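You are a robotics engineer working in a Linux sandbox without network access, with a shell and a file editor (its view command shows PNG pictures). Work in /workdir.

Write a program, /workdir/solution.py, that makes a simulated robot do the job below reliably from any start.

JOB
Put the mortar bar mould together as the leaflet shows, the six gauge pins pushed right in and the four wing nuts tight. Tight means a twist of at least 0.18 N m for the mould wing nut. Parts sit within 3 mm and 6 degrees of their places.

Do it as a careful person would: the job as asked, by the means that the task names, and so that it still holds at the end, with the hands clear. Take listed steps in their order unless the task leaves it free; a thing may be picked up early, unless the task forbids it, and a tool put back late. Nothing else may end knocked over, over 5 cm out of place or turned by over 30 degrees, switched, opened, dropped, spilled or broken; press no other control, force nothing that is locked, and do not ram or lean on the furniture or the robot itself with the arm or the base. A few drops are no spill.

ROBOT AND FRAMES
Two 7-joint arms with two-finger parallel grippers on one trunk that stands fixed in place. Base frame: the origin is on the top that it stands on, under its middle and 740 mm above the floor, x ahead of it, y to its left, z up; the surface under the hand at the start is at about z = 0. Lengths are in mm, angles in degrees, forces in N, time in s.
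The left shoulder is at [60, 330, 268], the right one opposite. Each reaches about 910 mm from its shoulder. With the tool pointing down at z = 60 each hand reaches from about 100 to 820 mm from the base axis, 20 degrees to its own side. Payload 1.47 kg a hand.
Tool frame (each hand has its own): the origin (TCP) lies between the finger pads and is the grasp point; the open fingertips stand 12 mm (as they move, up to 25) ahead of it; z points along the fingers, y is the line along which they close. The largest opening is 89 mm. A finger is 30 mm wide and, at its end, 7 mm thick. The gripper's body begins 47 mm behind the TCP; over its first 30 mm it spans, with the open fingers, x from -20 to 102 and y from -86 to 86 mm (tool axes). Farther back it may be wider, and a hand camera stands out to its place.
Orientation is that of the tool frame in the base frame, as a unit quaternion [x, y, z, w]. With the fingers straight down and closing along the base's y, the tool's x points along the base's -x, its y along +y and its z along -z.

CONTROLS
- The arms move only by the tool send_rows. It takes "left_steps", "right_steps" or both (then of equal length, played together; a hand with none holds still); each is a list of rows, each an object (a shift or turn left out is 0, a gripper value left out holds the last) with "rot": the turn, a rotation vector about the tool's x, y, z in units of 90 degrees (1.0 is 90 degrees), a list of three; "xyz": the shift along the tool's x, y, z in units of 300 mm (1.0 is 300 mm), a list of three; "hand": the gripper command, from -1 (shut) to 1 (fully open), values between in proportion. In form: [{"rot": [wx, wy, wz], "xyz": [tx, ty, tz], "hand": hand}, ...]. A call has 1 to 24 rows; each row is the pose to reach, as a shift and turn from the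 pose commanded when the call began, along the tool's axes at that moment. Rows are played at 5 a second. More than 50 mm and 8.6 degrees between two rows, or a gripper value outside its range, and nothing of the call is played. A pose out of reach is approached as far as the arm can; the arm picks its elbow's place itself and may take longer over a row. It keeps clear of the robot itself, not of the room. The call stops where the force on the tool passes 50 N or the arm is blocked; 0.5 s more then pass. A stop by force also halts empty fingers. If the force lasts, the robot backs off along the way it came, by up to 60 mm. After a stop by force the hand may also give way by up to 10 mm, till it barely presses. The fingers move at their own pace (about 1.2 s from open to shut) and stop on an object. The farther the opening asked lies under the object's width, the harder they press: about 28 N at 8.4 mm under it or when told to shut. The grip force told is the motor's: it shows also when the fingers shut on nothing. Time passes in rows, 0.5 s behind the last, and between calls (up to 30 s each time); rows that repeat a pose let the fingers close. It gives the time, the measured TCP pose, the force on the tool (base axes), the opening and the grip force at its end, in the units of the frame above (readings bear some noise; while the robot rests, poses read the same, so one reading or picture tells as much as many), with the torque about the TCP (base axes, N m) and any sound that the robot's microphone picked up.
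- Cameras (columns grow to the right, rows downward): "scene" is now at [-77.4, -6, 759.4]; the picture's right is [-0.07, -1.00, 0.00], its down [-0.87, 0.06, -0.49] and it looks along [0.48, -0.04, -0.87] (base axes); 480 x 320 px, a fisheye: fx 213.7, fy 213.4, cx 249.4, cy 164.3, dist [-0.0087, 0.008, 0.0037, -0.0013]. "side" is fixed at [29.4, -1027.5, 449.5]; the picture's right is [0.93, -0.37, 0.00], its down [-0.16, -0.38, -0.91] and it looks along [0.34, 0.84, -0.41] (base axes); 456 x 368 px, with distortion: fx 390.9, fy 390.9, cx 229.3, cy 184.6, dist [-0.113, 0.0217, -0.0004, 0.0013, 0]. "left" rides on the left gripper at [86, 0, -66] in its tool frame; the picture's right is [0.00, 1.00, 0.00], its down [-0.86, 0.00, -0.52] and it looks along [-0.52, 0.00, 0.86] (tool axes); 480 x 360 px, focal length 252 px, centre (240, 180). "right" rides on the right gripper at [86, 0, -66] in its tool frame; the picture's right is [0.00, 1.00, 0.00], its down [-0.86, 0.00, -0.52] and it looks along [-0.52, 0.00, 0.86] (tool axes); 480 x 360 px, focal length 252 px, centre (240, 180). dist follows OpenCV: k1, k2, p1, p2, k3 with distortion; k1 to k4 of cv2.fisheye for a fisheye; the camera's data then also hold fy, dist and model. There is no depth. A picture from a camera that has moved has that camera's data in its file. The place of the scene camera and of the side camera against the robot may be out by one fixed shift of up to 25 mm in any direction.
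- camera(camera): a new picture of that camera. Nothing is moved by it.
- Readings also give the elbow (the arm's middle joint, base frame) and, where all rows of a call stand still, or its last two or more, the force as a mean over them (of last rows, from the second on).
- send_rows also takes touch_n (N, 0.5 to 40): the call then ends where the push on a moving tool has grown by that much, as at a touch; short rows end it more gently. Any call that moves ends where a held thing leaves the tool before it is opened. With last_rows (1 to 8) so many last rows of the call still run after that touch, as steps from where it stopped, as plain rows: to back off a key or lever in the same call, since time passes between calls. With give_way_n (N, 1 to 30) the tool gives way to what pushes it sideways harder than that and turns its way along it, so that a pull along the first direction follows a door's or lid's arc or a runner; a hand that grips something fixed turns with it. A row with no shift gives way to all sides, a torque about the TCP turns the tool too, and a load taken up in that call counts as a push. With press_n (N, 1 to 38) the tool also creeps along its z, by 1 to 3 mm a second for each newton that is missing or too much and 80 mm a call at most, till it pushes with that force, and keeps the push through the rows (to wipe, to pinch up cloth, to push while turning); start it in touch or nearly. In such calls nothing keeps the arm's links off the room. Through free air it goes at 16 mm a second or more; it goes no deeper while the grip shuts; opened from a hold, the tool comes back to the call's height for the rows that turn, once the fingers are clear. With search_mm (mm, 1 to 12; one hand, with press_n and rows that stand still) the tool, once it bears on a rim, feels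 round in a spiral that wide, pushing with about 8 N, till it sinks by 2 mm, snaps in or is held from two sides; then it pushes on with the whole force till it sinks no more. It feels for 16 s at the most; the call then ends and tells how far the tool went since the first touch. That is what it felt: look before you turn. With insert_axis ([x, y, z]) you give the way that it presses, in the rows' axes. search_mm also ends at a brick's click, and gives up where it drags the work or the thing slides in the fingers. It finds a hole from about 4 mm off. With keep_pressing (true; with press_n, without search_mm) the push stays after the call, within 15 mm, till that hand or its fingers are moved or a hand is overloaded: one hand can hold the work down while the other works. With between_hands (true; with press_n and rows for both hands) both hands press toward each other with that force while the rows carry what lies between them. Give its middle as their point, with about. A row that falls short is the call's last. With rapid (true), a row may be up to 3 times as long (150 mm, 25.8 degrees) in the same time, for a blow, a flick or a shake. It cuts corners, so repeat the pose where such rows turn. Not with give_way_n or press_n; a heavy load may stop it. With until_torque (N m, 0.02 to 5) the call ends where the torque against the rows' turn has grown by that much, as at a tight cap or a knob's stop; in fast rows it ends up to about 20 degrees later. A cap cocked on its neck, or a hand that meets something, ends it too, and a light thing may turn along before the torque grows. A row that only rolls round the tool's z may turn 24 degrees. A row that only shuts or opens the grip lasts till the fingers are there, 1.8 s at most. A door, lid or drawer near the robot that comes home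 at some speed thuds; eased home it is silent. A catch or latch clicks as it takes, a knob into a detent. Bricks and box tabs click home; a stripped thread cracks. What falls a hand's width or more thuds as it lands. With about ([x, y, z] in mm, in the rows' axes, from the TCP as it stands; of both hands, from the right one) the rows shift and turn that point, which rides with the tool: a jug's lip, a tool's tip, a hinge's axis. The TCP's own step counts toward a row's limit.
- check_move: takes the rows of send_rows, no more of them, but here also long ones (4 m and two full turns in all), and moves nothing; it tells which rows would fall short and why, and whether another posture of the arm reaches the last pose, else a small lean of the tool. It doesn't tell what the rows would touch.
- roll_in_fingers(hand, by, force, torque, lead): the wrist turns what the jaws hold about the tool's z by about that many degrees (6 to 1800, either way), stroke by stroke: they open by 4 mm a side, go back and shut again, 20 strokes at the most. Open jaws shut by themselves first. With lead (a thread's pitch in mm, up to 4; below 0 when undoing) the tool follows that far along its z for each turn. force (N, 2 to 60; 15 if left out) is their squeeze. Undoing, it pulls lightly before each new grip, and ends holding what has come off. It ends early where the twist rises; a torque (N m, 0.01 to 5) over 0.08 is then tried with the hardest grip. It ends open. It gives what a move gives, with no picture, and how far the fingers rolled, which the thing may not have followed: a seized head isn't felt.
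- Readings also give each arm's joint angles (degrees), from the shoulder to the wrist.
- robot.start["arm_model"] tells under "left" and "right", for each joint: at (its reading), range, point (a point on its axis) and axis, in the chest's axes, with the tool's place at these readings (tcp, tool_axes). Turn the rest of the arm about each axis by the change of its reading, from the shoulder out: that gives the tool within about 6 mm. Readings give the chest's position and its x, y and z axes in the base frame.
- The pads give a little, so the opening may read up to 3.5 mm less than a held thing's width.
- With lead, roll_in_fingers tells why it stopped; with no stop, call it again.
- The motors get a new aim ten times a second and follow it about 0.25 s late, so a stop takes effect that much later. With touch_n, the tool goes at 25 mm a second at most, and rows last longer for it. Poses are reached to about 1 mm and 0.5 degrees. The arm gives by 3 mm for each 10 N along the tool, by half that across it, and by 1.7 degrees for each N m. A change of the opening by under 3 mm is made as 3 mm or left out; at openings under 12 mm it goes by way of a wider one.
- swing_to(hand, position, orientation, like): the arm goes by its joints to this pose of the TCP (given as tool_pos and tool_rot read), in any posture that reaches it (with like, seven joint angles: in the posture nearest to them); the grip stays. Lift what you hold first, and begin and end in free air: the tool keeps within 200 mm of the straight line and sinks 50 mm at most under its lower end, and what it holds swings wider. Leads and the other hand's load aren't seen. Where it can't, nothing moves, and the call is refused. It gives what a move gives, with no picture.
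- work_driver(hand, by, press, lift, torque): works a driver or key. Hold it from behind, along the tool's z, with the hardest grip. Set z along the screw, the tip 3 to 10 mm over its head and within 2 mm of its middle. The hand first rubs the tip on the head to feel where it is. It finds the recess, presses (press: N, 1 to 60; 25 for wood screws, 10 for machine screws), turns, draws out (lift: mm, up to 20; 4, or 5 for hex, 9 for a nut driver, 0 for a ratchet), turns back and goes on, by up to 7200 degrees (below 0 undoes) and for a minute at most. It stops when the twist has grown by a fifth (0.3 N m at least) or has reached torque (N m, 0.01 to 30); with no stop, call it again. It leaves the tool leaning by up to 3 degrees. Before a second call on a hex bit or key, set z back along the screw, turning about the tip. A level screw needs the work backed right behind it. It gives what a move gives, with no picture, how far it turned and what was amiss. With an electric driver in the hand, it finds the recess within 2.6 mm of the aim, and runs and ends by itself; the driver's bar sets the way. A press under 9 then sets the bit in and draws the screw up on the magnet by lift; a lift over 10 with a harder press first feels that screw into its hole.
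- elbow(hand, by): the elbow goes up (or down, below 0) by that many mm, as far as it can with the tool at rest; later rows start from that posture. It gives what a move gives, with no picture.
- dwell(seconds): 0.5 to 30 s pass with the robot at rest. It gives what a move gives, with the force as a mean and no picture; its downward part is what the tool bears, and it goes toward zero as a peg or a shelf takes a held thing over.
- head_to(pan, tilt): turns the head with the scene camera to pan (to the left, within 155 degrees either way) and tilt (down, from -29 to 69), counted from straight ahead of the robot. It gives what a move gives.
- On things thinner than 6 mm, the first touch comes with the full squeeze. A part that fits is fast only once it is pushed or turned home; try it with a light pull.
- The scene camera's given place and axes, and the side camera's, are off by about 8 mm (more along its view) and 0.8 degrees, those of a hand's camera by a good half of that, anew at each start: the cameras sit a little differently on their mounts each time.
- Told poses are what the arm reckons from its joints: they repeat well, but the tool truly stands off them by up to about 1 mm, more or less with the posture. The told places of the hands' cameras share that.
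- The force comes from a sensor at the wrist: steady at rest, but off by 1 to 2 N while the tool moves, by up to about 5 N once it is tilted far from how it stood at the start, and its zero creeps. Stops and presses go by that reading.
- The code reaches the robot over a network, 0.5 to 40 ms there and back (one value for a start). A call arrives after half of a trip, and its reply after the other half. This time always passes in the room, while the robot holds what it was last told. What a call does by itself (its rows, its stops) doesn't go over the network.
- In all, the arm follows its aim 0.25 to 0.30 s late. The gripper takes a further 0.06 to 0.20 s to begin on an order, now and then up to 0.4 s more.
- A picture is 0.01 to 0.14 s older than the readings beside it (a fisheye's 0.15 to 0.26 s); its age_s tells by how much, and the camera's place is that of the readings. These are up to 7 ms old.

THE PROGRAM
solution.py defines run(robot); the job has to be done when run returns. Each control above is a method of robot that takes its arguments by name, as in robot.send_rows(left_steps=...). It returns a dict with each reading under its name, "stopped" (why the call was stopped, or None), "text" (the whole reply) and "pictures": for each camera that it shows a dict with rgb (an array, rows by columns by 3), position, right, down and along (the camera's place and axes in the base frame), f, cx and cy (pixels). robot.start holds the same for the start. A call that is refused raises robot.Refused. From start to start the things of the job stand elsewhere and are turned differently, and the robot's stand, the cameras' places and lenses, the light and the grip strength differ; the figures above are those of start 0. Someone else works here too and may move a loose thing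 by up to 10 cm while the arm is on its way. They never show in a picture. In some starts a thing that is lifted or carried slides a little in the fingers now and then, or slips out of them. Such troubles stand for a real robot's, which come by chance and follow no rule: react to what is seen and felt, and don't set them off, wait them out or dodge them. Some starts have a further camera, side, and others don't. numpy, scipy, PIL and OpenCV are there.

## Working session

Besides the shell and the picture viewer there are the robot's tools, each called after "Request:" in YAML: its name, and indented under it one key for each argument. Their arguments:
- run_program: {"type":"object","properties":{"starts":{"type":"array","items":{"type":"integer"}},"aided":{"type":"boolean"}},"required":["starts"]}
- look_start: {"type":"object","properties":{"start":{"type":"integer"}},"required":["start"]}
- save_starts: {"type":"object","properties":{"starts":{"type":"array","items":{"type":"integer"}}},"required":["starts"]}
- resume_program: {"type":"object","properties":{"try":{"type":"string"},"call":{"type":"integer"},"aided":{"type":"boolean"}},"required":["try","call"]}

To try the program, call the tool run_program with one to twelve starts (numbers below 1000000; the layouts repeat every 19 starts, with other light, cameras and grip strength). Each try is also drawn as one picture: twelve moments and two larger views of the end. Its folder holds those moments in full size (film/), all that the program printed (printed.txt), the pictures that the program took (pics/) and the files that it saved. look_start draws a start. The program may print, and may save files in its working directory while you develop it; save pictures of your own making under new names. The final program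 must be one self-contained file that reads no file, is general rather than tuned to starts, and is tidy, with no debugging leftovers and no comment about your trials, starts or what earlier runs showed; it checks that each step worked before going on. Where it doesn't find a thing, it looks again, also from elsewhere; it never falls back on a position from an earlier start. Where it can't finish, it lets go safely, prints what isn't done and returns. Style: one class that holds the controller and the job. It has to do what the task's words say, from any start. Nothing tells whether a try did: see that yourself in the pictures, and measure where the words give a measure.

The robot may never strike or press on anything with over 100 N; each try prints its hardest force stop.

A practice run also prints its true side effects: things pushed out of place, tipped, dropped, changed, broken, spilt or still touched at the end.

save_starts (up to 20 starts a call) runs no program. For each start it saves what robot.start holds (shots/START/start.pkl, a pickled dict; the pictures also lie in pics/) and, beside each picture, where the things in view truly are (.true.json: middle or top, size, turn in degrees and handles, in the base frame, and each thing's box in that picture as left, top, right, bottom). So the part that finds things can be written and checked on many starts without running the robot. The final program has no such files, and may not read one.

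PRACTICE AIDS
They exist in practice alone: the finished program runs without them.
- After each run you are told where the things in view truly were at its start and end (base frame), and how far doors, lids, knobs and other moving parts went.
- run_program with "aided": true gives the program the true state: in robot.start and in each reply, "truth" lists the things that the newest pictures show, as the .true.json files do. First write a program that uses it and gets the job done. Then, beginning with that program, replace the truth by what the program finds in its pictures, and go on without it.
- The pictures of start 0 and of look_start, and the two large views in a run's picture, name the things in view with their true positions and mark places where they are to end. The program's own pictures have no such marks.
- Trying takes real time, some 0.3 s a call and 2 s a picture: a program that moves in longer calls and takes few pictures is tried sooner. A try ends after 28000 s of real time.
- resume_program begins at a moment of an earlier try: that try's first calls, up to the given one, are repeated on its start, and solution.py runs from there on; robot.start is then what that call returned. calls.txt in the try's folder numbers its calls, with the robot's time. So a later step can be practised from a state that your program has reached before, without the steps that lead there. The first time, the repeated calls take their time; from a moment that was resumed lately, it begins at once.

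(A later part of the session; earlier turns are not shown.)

```bash
cd /workdir/dev; cat f_find.py g_holds.py
```

```text
# ---------------------------------------------------------------- finding things in pictures

def make_view(picture, correction=np.eye(4), offset=np.eye(4)):
    axes = np.column_stack([picture['right'], picture['down'], picture['along']])
    told = offset @ frame(picture['position'], Rotation.from_matrix(axes).as_matrix())
    image = cv2.GaussianBlur(picture['rgb'].astype(np.float32), (0, 0), 0.6)
    logs = np.log(image + 8)
    return Bag(image=image, told=told, camera=told @ correction, tool=told @ inv(CAMERA_MOUNT),
               f=np.array([picture['f'], picture.get('fy', picture['f'])]), dist=picture.get('dist'),
               centre=np.array([picture['cx'], picture['cy']]) - 0.5, free=np.ones(image.shape[:2], np.float32),
               warm=logs[..., 0] - logs[..., 2], green=logs[..., 1] - logs[..., 0], light=logs.mean(axis=2))


def cover(view, corners, mask=None, value=0.0):
    """Paint over the outline of a convex body, given by its corners."""
    local = carry(inv(view.camera), corners)
    front, behind = local[local[:, 2] >= 10], local[local[:, 2] < 10]
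    cuts = [a + (b - a) * (a[2] - 10) / (a[2] - b[2]) for a in front for b in behind]
    if len(front):
        pixels = project(view, np.vstack([front] + cuts), np.eye(4))
        hull = cv2.convexHull(np.clip(pixels * 8, -3e5, 3e5).astype(np.int32))
        cv2.fillConvexPoly(view.free if mask is None else mask, hull, value, shift=3)


def cover_spheres(view, spheres):
    cube = box_corners((-1, 1, -1, 1, -1, 1))
    ball = np.vstack([cube * 0.62, np.eye(3) * 1.07, np.eye(3) * -1.07])
    for sphere in spheres:
        if carry(inv(view.camera), sphere[:3])[2] > 0.3 * sphere[3]:
            cover(view, sphere[:3] + ball * sphere[3])


def plane_grid(x_range, y_range, step, z=0.0):
    x, y = np.meshgrid(np.arange(*x_range, step), np.arange(*y_range, step), indexing='ij')
    return np.dstack([x, y, np.full(x.shape, z)]).astype(float)


def read(view, channel, points):
    """A channel's values at places in the room, and whether the picture shows these places."""
    pixels = project(view, points)
    shown = sample(view.free, pixels, cv2.BORDER_CONSTANT) > 0.99
    return sample(channel, pixels), shown & (carry(inv(view.camera), points)[..., 2] > 10)


def edge_evidence(view, pixels, along, blur=1.0):
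    """0 to 1: whether the picture has an edge of that direction at these pixels."""
    cache = vars(view).setdefault('tensors', {})
    if blur not in cache:
        gx, gy = (cv2.Scharr(view.image, cv2.CV_32F, i, 1 - i) / 32 for i in (1, 0))
        tensor = np.dstack([(gx * gx).mean(axis=2), (gx * gy).mean(axis=2), (gy * gy).mean(axis=2)])
        cache[blur] = cv2.GaussianBlur(tensor, (0, 0), blur)
    j = sample(cache[blur], pixels)
    u, v = along[..., 0], along[..., 1]
    across = np.sqrt(np.maximum(j[..., 0] * v * v - 2 * j[..., 1] * u * v + j[..., 2] * u * u, 0))
    lengthwise = np.sqrt(np.maximum(j[..., 0] * u * u + 2 * j[..., 1] * u * v + j[..., 2] * v * v, 0))
    strength = np.maximum(across - 1.3 * lengthwise - 0.5, 0)
    return strength / (strength + 3)


def edge_scores(view, points, tangents, locals_, blur):
    """The edge evidence of the same samples under many frames, as seen from the camera."""
    turned = np.swapaxes(locals_[:, :3, :3], 1, 2)
    placed = points @ turned + locals_[:, None, :3, 3]
    pixels = project(view, placed, np.eye(4))
    along = unit(project(view, placed + tangents @ turned, np.eye(4)) - pixels)
    return edge_evidence(view, pixels, along, blur), pixels


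def spot_base(view, around=None):
    """The green base, roughly: a frame that may be out by a quarter turn."""
    step = 4.0
    grid = plane_grid((-100, 900), (-700, 700), step, BASE_TOP)
    (green, shown), (light, _) = (read(view, channel, grid) for channel in (view.green, view.light))
    shown &= light > np.log(20)
    near = shown & (np.linalg.norm(grid - ((330, 0, 0) if around is None else around), axis=2) < 400)
    if near.sum() < 500:
        return None
    is_green = shown & (green > np.percentile(green[near], 25) + 0.2)
    is_green = ndimage.binary_opening(ndimage.binary_closing(is_green, iterations=4), iterations=6)
    labels, count = ndimage.label(is_green)
    patches = [grid[labels == i + 1] for i in range(count)]
    patches = [p for p in patches if 0.3 < len(p) * step ** 2 / (204 * 216) < 1.4]
    if not patches:
        return None
    origin = np.zeros(3) if around is None else around
    patch = max(patches, key=lambda p: min(len(p) * step ** 2, 43000) - 20 * np.linalg.norm(p.mean(axis=0) - origin))
    (x, y), _, yaw = cv2.minAreaRect(patch[:, :2].astype(np.float32))
    return flat(x, y, yaw)


def leaflet_match(views, poses):
    """How well the leaflet's light sheet and dark figures show at each of the poses (-1 to 1)."""
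    up, side = np.meshgrid(np.arange(8, 300, 14.0), np.arange(-203, 210, 14.0), indexing='ij')
    dark = (np.abs(side + 128) < 50) & (np.abs(up - 62) < 52)
    for y, x, wide, high in ((24, 62, 75, 46), (150, 185, 50, 28), (48, 188, 30, 18), (-55, 190, 38, 24)):
        dark |= np.abs(side - y) / wide + np.abs(up - x) / high < 1
    places = carry_all(poses @ LEAFLET_FACE, np.column_stack([up.ravel(), side.ravel(), np.zeros(up.size)]))
    total = 0
    for view in views:
        blur = 6 * view.f[0] / np.linalg.norm(places.mean(axis=(0, 1)) - view.camera[:3, 3])
        value, shown = read(view, cv2.GaussianBlur(np.exp(view.light), (0, 0), blur), places)
        count = np.maximum(shown.sum(axis=1, keepdims=True), 1)
        a, b = ((c - (c * shown).sum(axis=1, keepdims=True) / count) * shown for c in (value, -1.0 * dark.ravel()))
        total += (a * b).sum(1) / np.sqrt(((a * a).sum(1) + 1) * ((b * b).sum(1) + 15))
    return total / len(views)


def settle_leaflet(views, pose):
    for size in (16, 12, 8, 4, 2):
        poses = np.array([pose @ flat(size * i, size * j, size * k / 4)
                          for i, j, k in itertools.product((-1, 0, 1), repeat=3)])
        match = leaflet_match(views, poses)
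        pose = poses[match.argmax()]
    return Bag(pose=pose, match=float(match.max()))


def spot_leaflet(views, base):
    """The leaflet's foot, with x pointing away from its reader; it stands somewhere behind the base."""
    leads = []
    for yaw in np.arange(-120, 121, 7.5):
        poses = np.array([flat(*base[:2, 3], yaw) @ shift(x, y)
                          for x in range(130, 440, 24) for y in range(-240, 241, 24)])
        match = leaflet_match(views[-1:], poses)
        leads.append((match.max(), poses[match.argmax()]))
    leads.sort(key=lambda lead: -lead[0])
    return max((settle_leaflet(views, pose) for _, pose in leads[:5]), key=lambda found: found.match)


def guess_camera(views):
    """The hand camera's shift on its mount, roughly, from the fingers' outline at several openings."""
    offsets = np.array(list(itertools.product(np.arange(-18, 19, 1.5), np.arange(-18, 19, 1.5), range(-15, 16, 3))))
    locals_ = np.repeat(inv(CAMERA_MOUNT)[None], len(offsets), axis=0)
    locals_[:, :3, 3] -= offsets
    total = 0
    for view in views:
        body = finger_shape(view.width)
        evidence, pixels = edge_scores(view, body.points[::3], body.tangents[::3], locals_, 1.8)
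        pads = [(x, s * (view.width / 2 + 3), fingertip(view.width) - z) for s in (1, -1)
                for x, z in ((15, 5), (15, 15), (0, 4), (-11, 5), (-11, 20))]
        light = sample(view.light, project(view, carry_all(locals_, pads), np.eye(4)))
        total += evidence.mean(axis=1) - 0.3 * light.mean(axis=1)
    return shift(*offsets[total.argmax()])


def fit_level(view, body, pose, pivot, blockers, spread, reaches, roll=0.0):
    """Fit a thing that rests on something level: shift, turn, a little height, and maybe a roll about its own z."""
    blockers = [planes @ view.camera for planes in blockers]

    def place(x):
        return shift(*pivot) @ flat(*x[:4]) @ shift(*-pivot) @ pose

    result = fit(lambda x: [(view, body, inv(view.camera) @ place(x) @ turn(z=roll + sum(x[4:])), blockers, False)],
                 spread, reaches)
    result.pose, result.roll = place(result.x), roll + sum(result.x[4:])
    return result


def fit_flat(view, kind, pose, blockers, spread, reaches, rolls=NUT_ROLLS):
    """The pose found is a level one; a lying nut may have rolled from it till a wing touches the bench."""
    rolls, spread = (rolls, spread + (3,)) if is_lying(kind, pose) else ((0,), spread)
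    fits = [fit_level(view, SHAPES[kind], pose, middle(kind, pose), blockers, spread, reaches, roll) for roll in rolls]
    result = max(fits, key=lambda found: found.score)
    result.kind = kind
    return result


def bar_merit(view, kind, pose, blockers, least_ends=2):
    """0 to 1: how well a bar's ends, its other edges and its colour show where they should."""
    local = inv(view.camera) @ pose
    edges = seen_edges(view, SHAPES[kind], local, [planes @ view.camera for planes in blockers])
    found, contrast = find_edges(view, edges, 2)
    good = (np.abs(found) < 0.9) * np.clip((contrast - 1.5) / 4, 0, 1)
    length = HALF[kind][0]
    x, z = edges.points[:, 0], edges.points[:, 2]
    ends = [good[at_end].mean() for at_end in (x > length - 0.5, x < 0.5 - length) if at_end.sum() >= 3]
    line = carry(pose, [(v, -1.5 * (kind == 'plate'), BAR_HEIGHT) for v in np.linspace(-0.8, 0.8, 17) * length])
    warm, shown = read(view, view.warm, line)
    if shown.mean() < 0.5 or len(ends) < least_ends or (z > 39).sum() < 40:
        return 0.0
    grey = np.mean(np.clip((view.bench_warm - warm[shown]) / 0.15, 0, 1))
    return float(grey * (good.mean() + min(ends)) / 2)


def groove_side(view, pose):
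    """Above 0 if a plate's grooves are on its +y side, below 0 if on the other."""
    contrast = []
    for side in (1, -1):
        grooves = [(x + d, side * 4.7, BAR_HEIGHT) for x in GROOVES for d in (-2.5, 2.5)]
        lands = [(x + 4.2 * d, side * 4.7, BAR_HEIGHT) for x in GROOVES for d in (-2.5, 2.5)]
        (a, shown), (b, also) = (read(view, view.image, carry(pose, p)) for p in (grooves, lands))
        both = shown & also
        contrast.append(np.linalg.norm((a - b)[both].mean(axis=0)) if both.any() else 0.0)
    return (contrast[0] - contrast[1]) / (sum(contrast) + 6)


def find_bars(view, blockers=(), around=None):
    """Upright walls and end plates: every long straight edge is tried as a bar's top edge."""
    grey = np.clip(np.exp(view.light) - 8 + 60 * (view.warm - view.bench_warm), 0, 255)
    detector = cv2.createLineSegmentDetector(cv2.LSD_REFINE_STD, 0.8, 0.6, 1.2)
    channels = (grey, view.image[..., 2], np.clip(150 + 300 * (view.warm - view.bench_warm), 0, 255))
    segments = [detector.detect(c.astype(np.uint8))[0] for c in channels]
    segments = np.vstack([np.zeros((0, 1, 4))] + [s for s in segments if s is not None]).reshape(-1, 2, 2)
    segments = segments[sample(view.open, segments.mean(axis=1)) > 0.5]
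    guesses = []
    for a, b in on_plane(view, segments, BAR_HEIGHT):
        span = np.linalg.norm(b - a)
        if not 30 < span < 230 or (around is not None and np.linalg.norm((a + b)[:2] / 2 - around[:2]) > 230):
            continue
        line = flat(*(a + b)[:2] / 2, np.degrees(np.arctan2(b[1] - a[1], b[0] - a[0])))
        for (kind, (length, half)), side in itertools.product(HALF.items(), (1, -1)):
            slack = max(length - span / 2, 0) + 6
            poses = np.array([line @ shift(x, side * half) for x in np.arange(-slack, slack, 3.0)])
            guesses.append((kind,) + rate_bars(view, kind, poses))
    tried, bars = [], []
    for kind, merit, pose in sorted(guesses, key=lambda g: -g[1])[:60]:
        if merit < 0.2 or any(k == kind and gap(p, pose) < 5 for k, p in tried) or len(tried) > 20:
            continue
        tried.append((kind, pose))
        bar = fit_flat(view, kind, pose, blockers, spread=(4, 4, 3, 0.3), reaches=(3, 2, 1.5))
        if kind == 'plate':
            pose = bar.pose @ turn(z=180 * (groove_side(view, bar.pose) < 0))
            bar = fit_flat(view, kind, pose, blockers, spread=(2, 2, 1, 0.3), reaches=(2, 1.5))
        bar.merit, bar.whole = bar_merit(view, kind, bar.pose, blockers), True
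        bars.append(bar)
    kept = []
    for bar in sorted(bars, key=lambda b: -b.merit):
        overlaps = any(np.all(np.abs(carry(inv(k.pose), bar.pose[:3, 3])[:2]) < (120, 30)) for k in kept)
        if bar.merit > 0.4 and not overlaps:
            kept.append(bar)
    return kept


def rate_bars(view, kind, poses):
    """The best of some guesses at a bar, by the edges and the greyness of its top and by its foot."""
    length, half = HALF[kind]
    xs = np.linspace(-0.95, 0.95, 12) * length
    near = np.sign(carry(inv(poses[0]), view.camera[:3, 3])[1]) * half
    sides = [(x, y, z) for y, z in ((half, BAR_HEIGHT), (-half, BAR_HEIGHT), (near, 0)) for x in xs]
    ends = [(s * length, y * half, BAR_HEIGHT) for s in (1, -1) for y in (-0.4, 0, 0.4)]
    tangents = np.array([(1, 0, 0)] * len(sides) + [(0, 1, 0)] * len(ends), float)
    evidence, _ = edge_scores(view, np.array(sides + ends), tangents, inv(view.camera) @ poses, 1.0)
    top = np.array([(x, -0.2 * half, BAR_HEIGHT) for x in xs]) @ np.swapaxes(poses[:, :3, :3], 1, 2)
    pixels = project(view, top + poses[:, None, :3, 3])
    grey = np.clip((view.bench_warm - sample(view.warm, pixels)) / 0.15, 0, 1)
    grey *= sample(view.open, pixels, cv2.BORDER_CONSTANT)
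    merit = grey.mean(axis=1) * (0.65 * evidence[:, :len(sides)].mean(1) + 0.35 * evidence[:, len(sides):].mean(1))
    return float(merit.max()), poses[merit.argmax()]


def silhouette(view, pieces, pose, corner, size, zoom):
    canvas = np.zeros((size[1] * zoom, size[0] * zoom), np.uint8)
    for piece in pieces:
        pixels = (project(view, carry(pose, piece)) - corner + 0.5) * zoom - 0.5
        cv2.fillConvexPoly(canvas, cv2.convexHull((pixels * 16).astype(np.int32)), 255, shift=4)
    return cv2.resize(canvas, tuple(size), interpolation=cv2.INTER_AREA) / 255.0


def brass_map(view):
    """0 to 1: much warmer than the bench, or glaring pale yellow next to such a spot."""
    brass = np.clip((view.warm - view.bench_warm - 0.14) / 0.24, 0, 1)
    around = cv2.medianBlur(np.clip(view.light * 45, 0, 255).astype(np.uint8), 41) / 45
    glare = np.clip((view.light - around - 0.07) / 0.08, 0, 1) * np.clip((view.warm / view.bench_warm - 0.5) * 3, 0, 1)
    return np.maximum(brass, glare * ndimage.binary_dilation(brass > 0.5, iterations=7))


def shows_brass(view, kind, pose):
    """Whether a pin or nut on the mould has the colour of brass for a good part."""
    drawn = silhouette(view, SHAPES[kind].brass, pose, (0, 0), view.free.shape[::-1], 1) * view.free > 0.5
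    return drawn.sum() > 10 and np.mean(view.warm[drawn] > 0.5) > 0.2


def brass_match(view, kind, pose, brass, corner):
    """How well a pin or nut at pose explains a patch of the brass map, and the shift (px) that would help."""
    size, body = brass.shape[::-1], SHAPES[kind]
    window = np.s_[corner[1]:corner[1] + size[1], corner[0]:corner[0] + size[0]]
    drawn = silhouette(view, body.brass, pose, corner, size, 3) * view.free[window]
    merit = np.minimum(drawn, brass).sum() / max(np.maximum(drawn, brass).sum(), 1)
    if kind == 'pin':
        shaft = carry(pose, [(x, y, 0.5) for x in (8, 12, 16, 20) for y in (-1, 1)])
        warm, shown = read(view, view.warm, shaft)
        shown &= ~hidden(shaft, view.camera[:3, 3], placed_solids(body, pose)[:1])
        grey = np.clip((view.bench_warm - warm[shown]) / 0.15, 0, 1)
        merit += 0.3 * (grey.sum() + 0.5) / (len(grey) + 1) - 0.17
    if drawn.sum() < 3:
        return 0.0, np.zeros(2)
    return merit, (np.array(ndimage.center_of_mass(brass)) - ndimage.center_of_mass(drawn))[::-1]


BRASS_RESTS = [('pin', shift(x=8) @ PIN_LYING, 360, 0), ('nut', np.eye(4), 180, 0)]
BRASS_RESTS += [('nut', NUT_LYING, 360, roll) for roll in (0, -13, 13)]


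def find_brass(view, blockers=(), around=None):
    """Pins, standing nuts and lying nuts on the bench, told apart by their outlines."""
    brass = brass_map(view) * view.open
    labels, _ = ndimage.label(ndimage.binary_dilation(brass > 0.5, iterations=2))
    things = []
    for i, box in enumerate(ndimage.find_objects(labels)):
        pixel = np.array(ndimage.center_of_mass(brass[box] * (labels[box] == i + 1)))[::-1]
        pixel += (box[1].start, box[0].start)
        spot = on_plane(view, pixel, 8.0)
        scale = view.f[0] / carry(inv(view.camera), spot)[2]
        area = (brass[box] * (labels[box] == i + 1)).sum() / scale ** 2
        if not 70 < area < 900 or scale < 0.4 or (around is not None and np.linalg.norm((spot - around)[:2]) > 150):
            continue
        low = np.maximum(pixel - 34 * scale, 0).astype(int)
        window = np.s_[low[1]:int(pixel[1] + 34 * scale), low[0]:int(pixel[0] + 34 * scale)]
        own = labels[window] == i + 1
        patch = np.maximum(brass[window] * own, ndimage.binary_fill_holes(own & (brass[window] > 0.5)) * 0.9)
        options = []
        for kind, rest, yaws, roll in BRASS_RESTS:
            rated = []
            for yaw in range(0, yaws, 15):
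                pose = flat(spot[0], spot[1], yaw) @ rest
                aside = brass_match(view, kind, pose @ turn(z=roll), patch, low)[1]
                pose = shift(*(on_plane(view, pixel + aside, 8.0) - spot)) @ pose
                rated.append((brass_match(view, kind, pose @ turn(z=roll), patch, low)[0], pose))
            for merit, pose in sorted(rated, key=lambda r: -r[0])[:2]:
                options.append(Bag(kind=kind, pose=pose, roll=roll, merit=merit))
        lead = max(option.merit for option in options)
        fitted = []
        for option in options:
            if option.merit > lead - 0.12:
                thing = fit_flat(view, option.kind, option.pose, blockers, (2, 2, 10, 0.3), (2.5, 2, 1.5), [option.roll])
                thing.merit = brass_match(view, thing.kind, thing.pose @ turn(z=thing.roll), patch, low)[0]
                thing.merit += 0.2 * (thing.score - 0.7)
                fitted.append(thing)
        thing = max(fitted, key=lambda t: t.merit)
        thing.whole = bool(np.all(view.open[window][ndimage.binary_dilation(own)] > 0.5)) and \
            min(box[0].start, box[1].start, brass.shape[0] - box[0].stop, brass.shape[1] - box[1].stop) > 0
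        if thing.merit > 0.4:
            things.append(thing)
    return things



# ---------------------------------------------------------------- ways to take hold of the parts

def hold(rest, point, yaw, pitch, pad, width, opening, cost, final=True):
    """A grip (the part's frame in the tool's frame) that puts a spot of the pads on a point of the resting part."""
    tool = shift(*point) @ turn(z=yaw) @ DOWN @ turn(y=pitch) @ shift(-pad[0], 0, -pad[1])
    return Bag(grip=inv(tool) @ rest, pad=pad, pitch=pitch, width=width, opening=opening, cost=cost, final=final)


def low_pad(pitch, depth, width):
    """The spot (x, z) well inside a pitched pad that lies depth above the pad's lowest corner."""
    sin, cos = abs(np.sin(np.radians(pitch))), np.cos(np.radians(pitch))
    inward = min(depth / (1.6 * sin + 0.25 * cos), 15.0) if pitch else 15.0
    return np.sign(pitch) * (inward - 15), fingertip(width) - (depth - inward * sin) / cos


def bar_holds(width):
    """Over the middle, where a bar hangs level; with the camera dipped it sees the bar's near end best."""
    ways = [(-12, 0), (0, 0.7), (15, 1.2), (30, 1.4), (45, 2.2)]
    return [hold(np.eye(4), (0, 0, 26), yaw, pitch, (0, 13), width, opening, cost + extra)
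            for yaw in (0, 180) for pitch, cost in ways for opening, extra in ((36, 0), (24, 1))]


def drag_holds(kind):
    """Near either end of a bar: good for sliding it along the bench only."""
    length, half = HALF[kind]
    return [hold(np.eye(4), (share * length, 0, 30), yaw, pitch, (0, 13), 2 * half, 28, abs(pitch) / 30)
            for share in (-0.92, -0.76, -0.6, 0.6, 0.76, 0.92) for yaw in (0, 180) for pitch in (0, 7, -7, 14, -14, 25)]


def pin_holds():
    """By the head; a hold that is to push the pin home leaves the shoulder free."""
    ways = [(-17.5, 180, 0, 0), (-17.5, 0, 0, 0.7), (-14.5, 180, 15, 1.5), (-14.5, 0, -15, 2)]
    holds = [hold(PIN_LYING, (x, 0, 7), yaw, pitch, low_pad(pitch, 5.2, 16), 16, opening, cost + extra)
             for x, yaw, pitch, cost in ways for opening, extra in ((32, 0), (24, 1))]
    return holds + [hold(PIN_LYING, (-8, 0, 7), yaw, pitch, low_pad(pitch, 6, 16), 16, 32, 1 + abs(pitch) / 30, False)
                    for yaw in (0, 180) for pitch in (0, 20, -20, 40)]


def lying_nut_holds():
    """By the wing tips, so that pitching the tool stands the nut up; the others only serve to move it."""
    ways = [(-90, 0, 0), (-90, -12, 0.3), (-90, -24, 1), (-90, -35, 2), (90, 25, 3), (90, 35, 3), (90, 45, 4)]
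    moves = [(90, 0, 1), (90, 12, 1.5), (90, -20, 2), (-90, 12, 1.5), (-90, 25, 2.2), (-90, 40, 3)]
    holds = [hold(NUT_LYING, (0, -4.5, 3), yaw, pitch, low_pad(pitch, 3.3, 36), 36, 50, cost, (yaw, pitch, cost) in ways)
             for yaw, pitch, cost in ways + moves]
    return holds + [hold(NUT_LYING, (0, 0, 3), yaw, pitch, low_pad(pitch, 3.3, 21), 21, 34, 2 + pitch / 10, False)
                    for yaw in (0, 180) for pitch in (0, 8)]


def nut_holds():
    """By the hub, or else by the wing tips."""
    holds = [hold(np.eye(4), (0, 0, 6), yaw, pitch, low_pad(pitch, 4.5 if pitch else 2.8, 12), 12, 30, abs(pitch) / 20)
             for yaw in (0, 180) for pitch in (0, 20, -20, 40)]
    return holds + [hold(np.eye(4), (0, 0, 14.5), yaw, pitch, low_pad(pitch, 10, 36), 36, 50, 1.5 + pitch / 20)
                    for yaw in (90, -90) for pitch in (0, 20)]


HOLDS = {'plate': bar_holds(12), 'wall': bar_holds(10), 'pin': pin_holds(), 'nut': nut_holds(),
         'lying nut': lying_nut_holds()}
RESTS = {'plate': np.eye(4), 'wall': np.eye(4), 'pin': PIN_LYING, 'nut': np.eye(4), 'lying nut': NUT_LYING}
SPINS = {'plate': (0,), 'wall': (0, 180), 'pin': (0,), 'nut': range(0, 360, 15)}
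HOVER = shift(z=100)
PLAY = {'plate': (2, 0.3, 1, 0.1, 1, 0.2), 'wall': (2, 0.3, 1, 0.1, 1, 0.2),
        'pin': (1.5, 0.2, 0.02, 5, 0.7, 0.7), 'nut': (1.5, 0.2, 0.02, 0.7, 1.5, 2)}
THREAD_START = 6.0
PIN_OUT = shift(x=-27)
NUT_CLEAR = 48.0
TIGHT = 0.33
TURNING = shift(z=5.5 + fingertip(12)) @ DOWN


def stance(part):
    return 'lying nut' if is_lying(part.kind, part.pose) else part.kind


def approach(kind, seat, grip):
    """The tool's poses on the way that brings a held part from above to its seat."""
    if kind == 'pin':
        return [seat @ step @ inv(grip) for step in (shift(20, 0, 72), shift(z=32) @ PIN_OUT, PIN_OUT, np.eye(4))]
    if kind == 'nut':
        return descent(shift(z=THREAD_START) @ seat @ inv(grip))
    # From a little aside and toward the camera, the bar doesn't hide what it has to go onto.
    aside = shift(30 * np.sign(grip[0, 0]), 24, 76)
    return [seat @ step @ inv(grip) for step in (aside, shift(z=60), np.eye(4))]


def descent(tool):
    return [HOVER @ tool, shift(z=45) @ tool, tool]
```

```bash
cd /workdir/dev; cat h_main.py
```

```text
# ---------------------------------------------------------------- the controller and the job

HANDS = ('left', 'right')
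WIDE = 88.0
TRAVEL_FLOOR = 72.0
REST = np.array([90.0, 0, -90, 38, 0, 125, 0])


class Mishap(Exception):
    """A step went wrong; the job looks again and tries once more."""


class Assembler:
    def __init__(self, robot):
        self.robot, self.now, self.hand = robot, robot.start, HANDS[0]
        chest = frame(self.now['chest position'], np.array(self.now['chest axes']).T)
        self.arms = {hand: arm_from(robot.start['arm_model'][hand], chest) for hand in HANDS}
        self.offsets = {hand: np.eye(4) for hand in HANDS}
        self.skew = dict(self.offsets)
        self.aims = {hand: self.tool(hand) for hand in HANDS}
        self.mounts = {hand: np.eye(4) for hand in HANDS}
        self.loads = {hand: None for hand in HANDS}
        self.failed = {hand: [] for hand in HANDS}
        self.base = self.leaflet = None
        self.base_lost = False
        self.loose, self.leads = [], []
        self.fitted = {kind: set() for kind in COUNT}
        self.plates, self.tight, self.inspected = list(PLACES['plate']), set(), set()
        self.dice = np.random.default_rng(0)

    # ------------------------------------------------------------ readings and plain moves

    @property
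    def aim(self):
        """The pose that the working hand was last told to take."""
        return self.aims[self.hand]

    @property
    def load(self):
        return self.loads[self.hand]

    def reading(self, name, hand=None):
        return np.array(self.now[f'{hand or self.hand}_{name}'], float)

    def tool(self, hand=None):
        """The measured pose, in the frame in which that hand's camera last told its place."""
        axes = Rotation.from_quat(self.reading('tool_rot', hand)).as_matrix()
        return self.skew[hand or self.hand] @ frame(self.reading('tool_pos', hand), axes)

    def play(self, poses, width=None, **options):
        """Send rows to the working hand; tells why they were stopped, if they were."""
        steps = [inv(self.aim) @ pose for pose in poses]
        rows = [{'xyz': (step[:3, 3] / 300).tolist(), 'rot': (rotvec(step) / 90).tolist()} for step in steps]
        if width is not None:
            rows[0]['hand'] = float(np.clip(width / 44.5 - 1, -1, 1))
        self.now = self.robot.send_rows(**{f'{self.hand}_steps': rows}, **options)
        stopped = self.now['stopped'] or ('out of reach' if 'out of reach' in self.now['text'] else None)
        self.aims[self.hand] = self.tool() if stopped else poses[-1]
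        if stopped == 'out of reach':
            self.failed[self.hand].append(self.reading('joint angles'))
        self.check_load()
        return stopped

    def check_load(self):
        if self.load and (self.reading('width') < 2 or 'left the tool' in (self.now['stopped'] or '')):
            kind, self.loads[self.hand] = self.load.kind, None
            self.leads.append(self.tool()[:3, 3] * (1, 1, 0))
            raise Mishap(f'the {kind} slipped out of the fingers')

    def glide(self, goal, step=35.0, rest=0, **options):
        """Move in a straight line, by step mm a row, and stand for rest rows."""
        count = int(max(gap(self.aim, goal) / step, swing_angle(self.aim, goal) / 8)) + 1
        poses = [blend(self.aim, goal, (i + 1) / count) for i in range(count)] + [goal] * rest
        for i in range(0, len(poses), 24):
            stopped = self.play(poses[i:i + 24], **options)
            if stopped:
                return stopped
        return None

    def jaws(self, width):
        if width == 0 or abs(width - self.reading('width')) > 3:
            self.play([self.aim], width)
        return float(self.reading('width'))

    # ------------------------------------------------------------ obstacles

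    def room(self):
        solids = grown(POLE, 4)
        if self.leaflet is not None:
            leaflet = prism_solid(LEAFLET_SIDE, -214, 214, turn(x=90))
            solids += [planes @ inv(self.leaflet) for planes in grown([leaflet], 4) + WALLS]
        return solids + [planes for hand in HANDS for planes in PEDESTALS[hand]]

    def mould(self, without=None):
        """Solids for the base and what is on it, but for one (kind, place)."""
        solids = [box_solid((-102, 102, -108, 108, 0, BASE_TOP), self.base)]
        for i, (x, y) in enumerate(STUDS):
            reach, top = (18, 74 if i in self.tight else 80) if i in self.fitted['nut'] else (3, STUD_TOP)
            if without != ('nut', i) and (without is None or without[0] != 'plate'):
                solids.append(box_solid((x - reach, x + reach, y - reach, y + reach, MOULD_TOP * (reach > 3), top), self.base))
        for kind in ('plate', 'wall', 'pin'):
            solids += [box_solid(BOXES[kind], self.base @ PLACES[kind][i])
                       for i in self.fitted[kind] if without != (kind, i)]
        return solids

    def clutter(self, without=None):
        return [box_solid(BOXES[part.kind], part.pose) for part in self.loose if part is not without]

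    @staticmethod
    def bulk(width, load=None):
        spheres = hand_spheres(width)
        return spheres if load is None else np.vstack([spheres, load_spheres(load.kind, load.grip)])

    def arm_spheres(self, hand, joints=None):
        """The whole arm with its load, as it stands or at other joint angles."""
        arm, spheres = self.arms[hand], self.bulk(self.reading('width', hand), self.loads[hand])
        joints = (self.reading('joint angles', hand) if joints is None else joints)[None]
        middles = np.vstack([link_spheres(arm, joints)[0], carry(tool_frames(arm, joints)[0], spheres[:, :3])])
        return np.column_stack([middles, np.concatenate([arm.radii, spheres[:, 3]])])

    def arm_room(self, hand, joints, spheres, solids, other):
        """How far the arm's links keep from the solids, and all of it from itself and from the other arm."""
        arm = self.arms[hand]
        links, tool = link_spheres(arm, joints), carry_all(tool_frames(arm, joints), spheres[:, :3])
        upper, stout = arm.link <= 2, spheres[:, 3] >= 5
        everything = np.concatenate([links, tool[:, stout]], axis=1)
        radii = np.concatenate([arm.radii, spheres[stout, 3]])
        return np.min([clearance(links[:, 2:], arm.radii[2:], solids + [BENCH_TOP]) - 8,
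                       sphere_gap(tool, spheres[:, 3], links[:, upper], arm.radii[upper]) - 12,
                       sphere_gap(everything, radii, other[:, :3], other[:, 3]) - 38], axis=0)

    def setbacks(self, hand, joints):
        """How often a move to about these postures has failed."""
        return sum((np.abs(joints - failed)[:, :6].max(axis=1) < 12 for failed in self.failed[hand]), np.zeros(len(joints)))

    # ------------------------------------------------------------ planning

    def stations(self, hand, chains, spheres, solids):
        """For chains of tool poses, each passed in straight lines: a cost, and the joints at its first pose."""
        chains = np.asarray(chains)
        if len(chains) > 200:
            parts = [self.stations(hand, chains[i:i + 200], spheres, solids) for i in range(0, len(chains), 200)]
            return tuple(np.concatenate(results) for results in zip(*parts))
        costs, starts = np.full(len(chains), np.inf), np.zeros((len(chains), 7))
        arm, room = self.arms[hand], self.room()
        other = self.arm_spheres(HANDS[hand == 'left'], REST)
        middles = carry_all(chains, spheres[:, :3])
        space = clearance(middles, spheres[:, 3], solids + room).min(axis=1)
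        good = (space > 0.5) & ((middles[..., 2] - spheres[:, 3]).min(axis=(1, 2)) > -1)
        good &= clearance(middles[:, 0], spheres[:, 3], room) > 5
        good &= np.linalg.norm(carry_all(chains[:, -1], [(0, 0, -247)])[:, 0] - arm.points[0], axis=1) < 730
        good = np.flatnonzero(good)
        if len(good) == 0:
            return costs, starts
        joints, real = postures(arm, chains[good, -1])
        owner, joints = np.repeat(good, real.shape[1])[real.ravel()], joints[real]
        cost = np.maximum(10 - space[owner], 0) / 8
        for i in reversed(range(chains.shape[1])):
            joints, real = solve(arm, chains[owner, i], joints, 1 if i == chains.shape[1] - 1 else 5)
            cost = cost + np.where(real, strain(arm, joints), np.inf) / chains.shape[1]
            owner, joints, cost = (a[np.isfinite(cost)] for a in (owner, joints, cost))
            if len(owner) == 0:
                return costs, starts
            left = self.arm_room(hand, joints, spheres, solids + room, other)
            cost = cost + np.where(left > 5, np.maximum(45 - left, 0) / 30, np.inf) / chains.shape[1]
            cost = cost + 3 * self.setbacks(hand, joints)
        for k in np.argsort(-cost):
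            costs[owner[k]], starts[owner[k]] = cost[k], joints[k]
        return costs, starts

    def route(self, goal):
        """Postures from here to the goal, such that the joints can go evenly from each to the next."""
        arm, start = self.arms[self.hand], self.reading('joint angles')
        spheres = self.bulk(self.reading('width'), self.load)
        solids = self.room() + grown([BENCH_TOP], TRAVEL_FLOOR)
        other = self.arm_spheres(HANDS[self.hand == 'left'])

        def space(joints):
            tool = clearance(carry_all(tool_frames(arm, joints), spheres[:, :3]), spheres[:, 3], solids)
            return np.minimum(tool, self.arm_room(self.hand, joints, spheres, solids, other))

        def clear(a, b):
            shares = np.linspace(0, 1, int(np.abs((b - a) * (1, 1, 1, 1, 0.6, 0.6, 0.3)).max() / 2.5) + 3)
            joints = a + np.outer(shares, b - a)
            left = space(joints)
            away = np.abs(joints[:, None, :6] - (start[:6], goal[:6])).max(axis=2)
            shunned = self.setbacks(self.hand, joints[away.min(axis=1) > 25]).any()
            return not shunned and bool(np.all(left > np.minimum((ends - 3 + away).min(axis=1), 20)))

        ends = space(np.array([start, goal]))
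        if clear(start, goal):
            return [goal]
        trees = [[[start]], [[goal]]]
        for attempt in range(8):
            vias = start + self.dice.uniform(-0.1, 1.1, (400, 7)) * (goal - start)
            vias[::4], vias[1::4] = start, goal
            vias[:, :6] += self.dice.normal(size=(400, 6)) * self.dice.uniform(3, 30 + 5 * attempt, (400, 1))
            vias = vias[np.isfinite(strain(arm, vias))]
            vias = sorted(vias[space(vias) > 25], key=lambda v: np.linalg.norm(v - start) + np.linalg.norm(v - goal))
            for via in vias[::1 + attempt % 3][:60]:
                ways = []
                for tree in trees:
                    near = sorted(tree[1:], key=lambda way: np.linalg.norm(way[-1] - via))
                    ways.append(next((way for way in tree[:1] + near[:2] if clear(way[-1], via)), None))
                    if ways[-1] is not None:
                        tree.append(ways[-1] + [via])
                if ways[0] is not None and ways[1] is not None:
                    return ways[0][1:] + [via] + ways[1][::-1]
        raise Mishap('no free way for the arm')

    def travel(self, joints, pose=None):
        """Swing the working arm to a posture, in stretches over which the tool keeps near a straight line."""
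        arm = self.arms[self.hand]
        pending = self.route(joints)
        while pending:
            start, goal = self.reading('joint angles'), pending[0]
            path = tool_frames(arm, start + np.outer(np.linspace(0, 1, 15), goal - start))[:, :3, 3]
            bow = np.linalg.norm(path - np.linspace(path[0], path[-1], 15), axis=1).max()
            if bow > 110 or path[:, 2].min() < min(path[0, 2], path[-1, 2]) - 30:
                pending.insert(0, (start + goal) / 2)
                continue
            target = tool_frames(arm, goal[None])[0] if pose is None or len(pending) > 1 else pose
            told = inv(self.offsets[self.hand]) @ target
            try:
                self.now = self.robot.swing_to(hand=self.hand, position=told[:3, 3].tolist(), like=goal.tolist(),
                                               orientation=Rotation.from_matrix(told[:3, :3]).as_quat().tolist())
            except self.robot.Refused as refusal:
                if np.abs(goal - start).max() > 20:
                    pending.insert(0, (start + goal) / 2)
                    continue
                self.failed[self.hand] += [goal, joints]
                raise Mishap(f'swing refused: {refusal}') from None
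            self.skew[self.hand] = self.offsets[self.hand]
            self.aims[self.hand] = self.tool() if self.now['stopped'] else target
            self.check_load()
            if self.now['stopped']:
                self.failed[self.hand] += [self.reading('joint angles'), joints]
                raise Mishap(f'swing {self.now["stopped"]}')
            pending.pop(0)

    def park(self):
        joints = self.reading('joint angles')
        if np.abs(joints - REST)[:6].max() > 12:
            self.travel(np.append(REST[:6], np.clip(joints[6], -90, 90)))

    def use(self, hand):
        if hand != self.hand:
            self.park()
            self.hand = hand

    def effort(self, hand, joints):
        """A cost for getting that hand to these postures."""
        return np.abs(joints - self.reading('joint angles', hand)).max(axis=-1) / 300 + 0.5 * (hand != self.hand)

    # ------------------------------------------------------------ looking

    def look(self):
        """A picture from the working hand, with the robot masked out."""
        picture = self.robot.camera(camera=self.hand)['pictures'][self.hand]
        view = make_view(picture, self.mounts[self.hand], self.offsets[self.hand])
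        view.width = float(self.reading('width'))
        drift = view.tool @ inv(self.tool())
        self.skew[self.hand], self.aims[self.hand] = drift @ self.skew[self.hand], view.tool
        self.mask(view)
        return view

    def mask(self, view):
        view.free[:] = 1
        for box in finger_boxes(view.width):
            cover(view, carry(view.tool, box_corners(np.add(box, (-1, 1) * 3))))
        cover_spheres(view, self.arm_spheres(HANDS[self.hand == 'left']) + (0, 0, 0, 10))
        cover_spheres(view, self.arm_spheres(self.hand)[:6] + (0, 0, 0, 10))
        for corners in STAND:
            cover(view, corners)
        if self.load:
            cover(view, carry(view.tool @ self.load.grip, box_corners(np.add(BOXES[self.load.kind], (-0.8, 0.8) * 3))))

    def mask_bench(self, view):
        """Mark where the picture shows the bench top, and take its colour."""
        view.open = np.zeros_like(view.free)
        cover(view, np.vstack([lift(BENCH, z, self.leaflet) for z in (0, 30)]), view.open, 1.0)
        cover(view, np.vstack([lift(LEAFLET_SIDE, z, self.leaflet @ turn(x=90)) for z in (-216, 216)]), view.open)
        cover(view, carry(self.base, box_corners((-103, 103, -109, 109, 0, BASE_TOP))), view.open)
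        for kind, places in self.fitted.items():
            for i in places:
                box = (-21, 21, -21, 21, 0, 28) if kind == 'nut' else np.add(BOXES[kind], (-2, 2) * 3)
                cover(view, carry(self.base @ PLACES[kind][i], box_corners(box)), view.open)
        view.open *= view.free
        view.bench_warm = float(np.median(view.warm[view.open > 0.5])) if view.open.sum() > 2000 else None

    def viewpoints(self, hand, targets, distances, pitches, yaws=range(0, 360, 30)):
        """Tool poses that have a target in the upper middle of the picture, with their costs and joints."""
        poses = np.array([shift(*target) @ turn(z=yaw) @ DOWN @ turn(y=pitch - 22) @ shift(z=-distance)
                          @ turn(y=22) @ shift(*-CAMERA_MOUNT[:3, 3]) for target, distance, pitch, yaw
                          in itertools.product(targets, distances, pitches, yaws)])
        spheres = self.bulk(WIDE, self.loads[hand])
        costs, joints = self.stations(hand, poses[:, None], spheres, grown([BENCH_TOP], TRAVEL_FLOOR + 15))
        return poses, costs, joints

    def look_at(self, target, distances, pitches, liking=lambda pose: 0.0):
        poses, costs, joints = self.viewpoints(self.hand, [target], distances, pitches)
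        costs = costs + self.effort(self.hand, joints) + [liking(pose) for pose in poses]
        if not np.isfinite(costs.min()):
            raise Mishap('no place to look from')
        self.travel(joints[costs.argmin()], poses[costs.argmin()])
        self.play([self.aim])
        return self.look()

    def head_view(self, pan, tilt):
        self.now = self.robot.head_to(pan=float(pan), tilt=float(tilt))
        self.now = self.robot.dwell(seconds=0.5)
        view = make_view(self.robot.camera(camera='scene')['pictures']['scene'])
        for hand in HANDS:
            cover_spheres(view, self.arm_spheres(hand) + (0, 0, 0, 10))
        return view

    def get_bearings(self):
        """With both arms raised, find the base and the leaflet with the head camera."""
        for hand in HANDS:
            self.hand = hand
            self.park()
        for pan in (0, 45, -45, 90, -90):
            first = self.head_view(pan, 60)
            base = spot_base(first)
            if base is None:
                continue
            second = self.head_view(np.degrees(np.arctan2(base[1, 3], base[0, 3] + 77)), 52)
            leaflet = spot_leaflet([first, second], base)
            if leaflet.match > 0.35:
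                self.base, self.leaflet = base, leaflet.pose
                return
        raise Mishap('the base and the leaflet are not to be seen')

    def calibrate(self):
        """From the fingers and three views of the bare base: how the camera sits, and how high the arm truly is."""
        views = []
        for width in (WIDE, 50, 16):
            self.jaws(width)
            turns = [heading(view.tool) for view in views]
            views.append(self.look_at(self.base[:3, 3], (290, 340), (12, 28), lambda pose: sum(
                4 * max(0.0, 1 - abs(wrap(heading(pose) - other)) / 110) for other in turns)))
        rough = guess_camera(views)
        fingers = [finger_shape(view.width) for view in views]

        def own(mount):
            return [(view, body, inv(CAMERA_MOUNT @ mount), [], True) for view, body in zip(views, fingers)]

        rough = rough @ nudge(fit(lambda x: own(rough @ nudge(x)), (3, 3, 3, 0.5, 0.5, 0.5), (4, 3, 2, 1.5)).x)
        for view in views:
            view.camera = view.told @ rough
            self.mask(view)
        fits = [found for found in map(self.find_base, views) if found]
        if not fits:
            raise Mishap('the hand camera does not find the base')
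        base = max(fits, key=lambda found: found.evidence).pose

        def layout(x):
            mount = rough @ nudge(x[:6])
            return own(mount) + [(view, SHAPES['base'], inv(view.told @ mount) @ base @ flat(*x[6:]), [], False)
                                 for view in views]

        result = fit(layout, (2, 2, 2, 0.6, 0.6, 0.6, 4, 4, 2, 2), (7, 5, 3, 2, 1.5, 1.5))
        if result.score < 0.55:
            raise Mishap('the hand camera could not be calibrated')
        base = base @ flat(*result.x[6:])
        self.mounts[self.hand], self.offsets[self.hand] = rough @ nudge(result.x[:6]), shift(z=-base[2, 3])
        self.base = self.offsets[self.hand] @ base
        return result

    def mould_shape(self):
        bodies = [(SHAPES[kind], PLACES[kind][i]) for kind in ('plate', 'wall', 'pin') for i in self.fitted[kind]]
        body = joined([(SHAPES['base'], np.eye(4))] + bodies)
        body.solids += [prism_solid(ngon(19, 8) + STUDS[i], MOULD_TOP, 80) for i in self.fitted['nut']]
        return body

    def find_base(self, view):
        """Find the base anywhere in a picture that shows most of it."""
        rough = spot_base(view, self.base[:3, 3])
        if rough is None:
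            return None
        fits = []
        for quarter in range(4):
            pose = rough @ turn(z=90 * quarter)
            if abs(wrap(heading(pose) - heading(self.base))) <= 90:
                fits.append(fit_level(view, self.mould_shape(), pose, pose[:3, 3], [], (10, 10, 5, 0.5), (9, 6, 4, 3, 2, 1.5)))
        best = max(fits, key=lambda found: found.score)
        return best if best.score > 0.5 else None

    def read_leaflet(self):
        """Pin the leaflet down with the hand camera: parts may lie close to its foot."""
        ahead = self.leaflet[:3, 0]
        view = self.look_at(carry(self.leaflet, (30, 0, 50)), (340, 400), (30, 45),
                            lambda pose: 3 * (1 - unit(pose[:2, 0]) @ ahead[:2]))
        rough = settle_leaflet([view], self.leaflet)
        sheet = fit_level(view, LEAFLET_SHEET, rough.pose, rough.pose[:3, 3], [], (8, 8, 3, 0.5), (8, 5, 3, 2))
        if rough.match > 0.3:
            self.leaflet = sheet.pose if sheet.score > 0.4 else rough.pose
        return rough, sheet

    def take_stock(self, view, around=None):
        """Bring the list of loose parts up to date with a picture."""
        self.mask_bench(view)
        if view.bench_warm is None:
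            return []
        blockers = self.mould()
        bars = find_bars(view, blockers, around)
        blockers = blockers + [box_solid(BOXES[bar.kind], bar.pose) for bar in bars]
        found = [part for part in bars + find_brass(view, blockers, around) if self.on_bench(part)]
        for part in found:
            part.spot, part.misses = middle(part.kind, part.pose), 0
            part.trust = part.merit * part.whole * min(1.0, 300 / np.linalg.norm(part.spot - view.camera[:3, 3])) ** 0.5
            rivals = [old for old in self.loose if overlap(old, part)]
            if all(part.trust > 0.9 * old.trust for old in rivals) and part.trust > 0.35:
                self.loose = [old for old in self.loose if all(old is not rival for rival in rivals)] + [part]
        return found

    def on_bench(self, part, margin=0.0):
        spot = carry(inv(self.leaflet), middle(part.kind, part.pose))[:2]
        return bool(np.all((spot > BENCH[0] + margin) & (spot < BENCH[2] - margin)))

    def missing(self, kind):
        """How many parts of a kind are unaccounted for."""
        return COUNT[kind] - len(self.fitted[kind]) - sum(part.kind == kind for part in self.loose)

    def search(self, enough, limit=14):
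        """Look over the bench, each time where the least has been seen, till enough() parts are known."""
        cells = carry(self.leaflet, plane_grid((-590, 190), (-620, 630), 20.0).reshape(-1, 3))
        under = np.all(np.abs(carry(inv(self.base), cells)[:, :2]) < 110, axis=1)
        behind = np.all(np.abs(carry(inv(self.leaflet), cells)[:, :2] - (100, 0)) < (100, 210), axis=1)
        interest = sum(np.exp(-0.5 * (np.linalg.norm((cells - spot)[:, :2], axis=1) / reach) ** 2) / reach ** 2
                       for spot, reach in [(self.base[:3, 3], 330)] + [(lead, 90) for lead in self.leads])
        interest *= ~under * ~behind
        self.leads = []
        targets = carry(self.leaflet, plane_grid((-520, 100), (-525, 530), 150.0).reshape(-1, 3))
        options = []
        for hand in HANDS:
            poses, costs, joints = self.viewpoints(hand, targets, (340,), (18, 36), range(0, 360, 60))
            for i in np.flatnonzero(costs < 3):
                options.append(Bag(hand=hand, pose=poses[i], cost=costs[i], joints=joints[i],
                                   sight=self.sight(poses[i] @ CAMERA_MOUNT, cells)))
        for _ in range(limit):
            if enough() or not options:
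                return
            best = max(options, key=lambda o: interest @ o.sight / (4 + o.cost + 2 * self.effort(o.hand, o.joints)))
            options = [option for option in options if option is not best]
            try:
                self.use(best.hand)
                self.jaws(WIDE)
                self.travel(best.joints, best.pose)
            except Mishap:
                continue
            view = self.look()
            self.take_stock(view)
            interest = interest * np.where(best.sight & (read(view, view.open, cells)[0] > 0.5), 0.2, 1.0)

    def sight(self, camera, points):
        """Which points a hand camera would show well."""
        x, y, z = carry(inv(camera), points).T
        good = (np.abs(x) < 0.8 * z) & (y > -0.55 * z) & (y < 0.25 * z)
        good &= np.linalg.norm(points[:, :2] - camera[:2, 3], axis=1) < 0.9 * camera[2, 3]
        good[good] = ~hidden(points[good], camera[:3, 3], self.room() + self.mould()[:1], margin=10)
        return good
```

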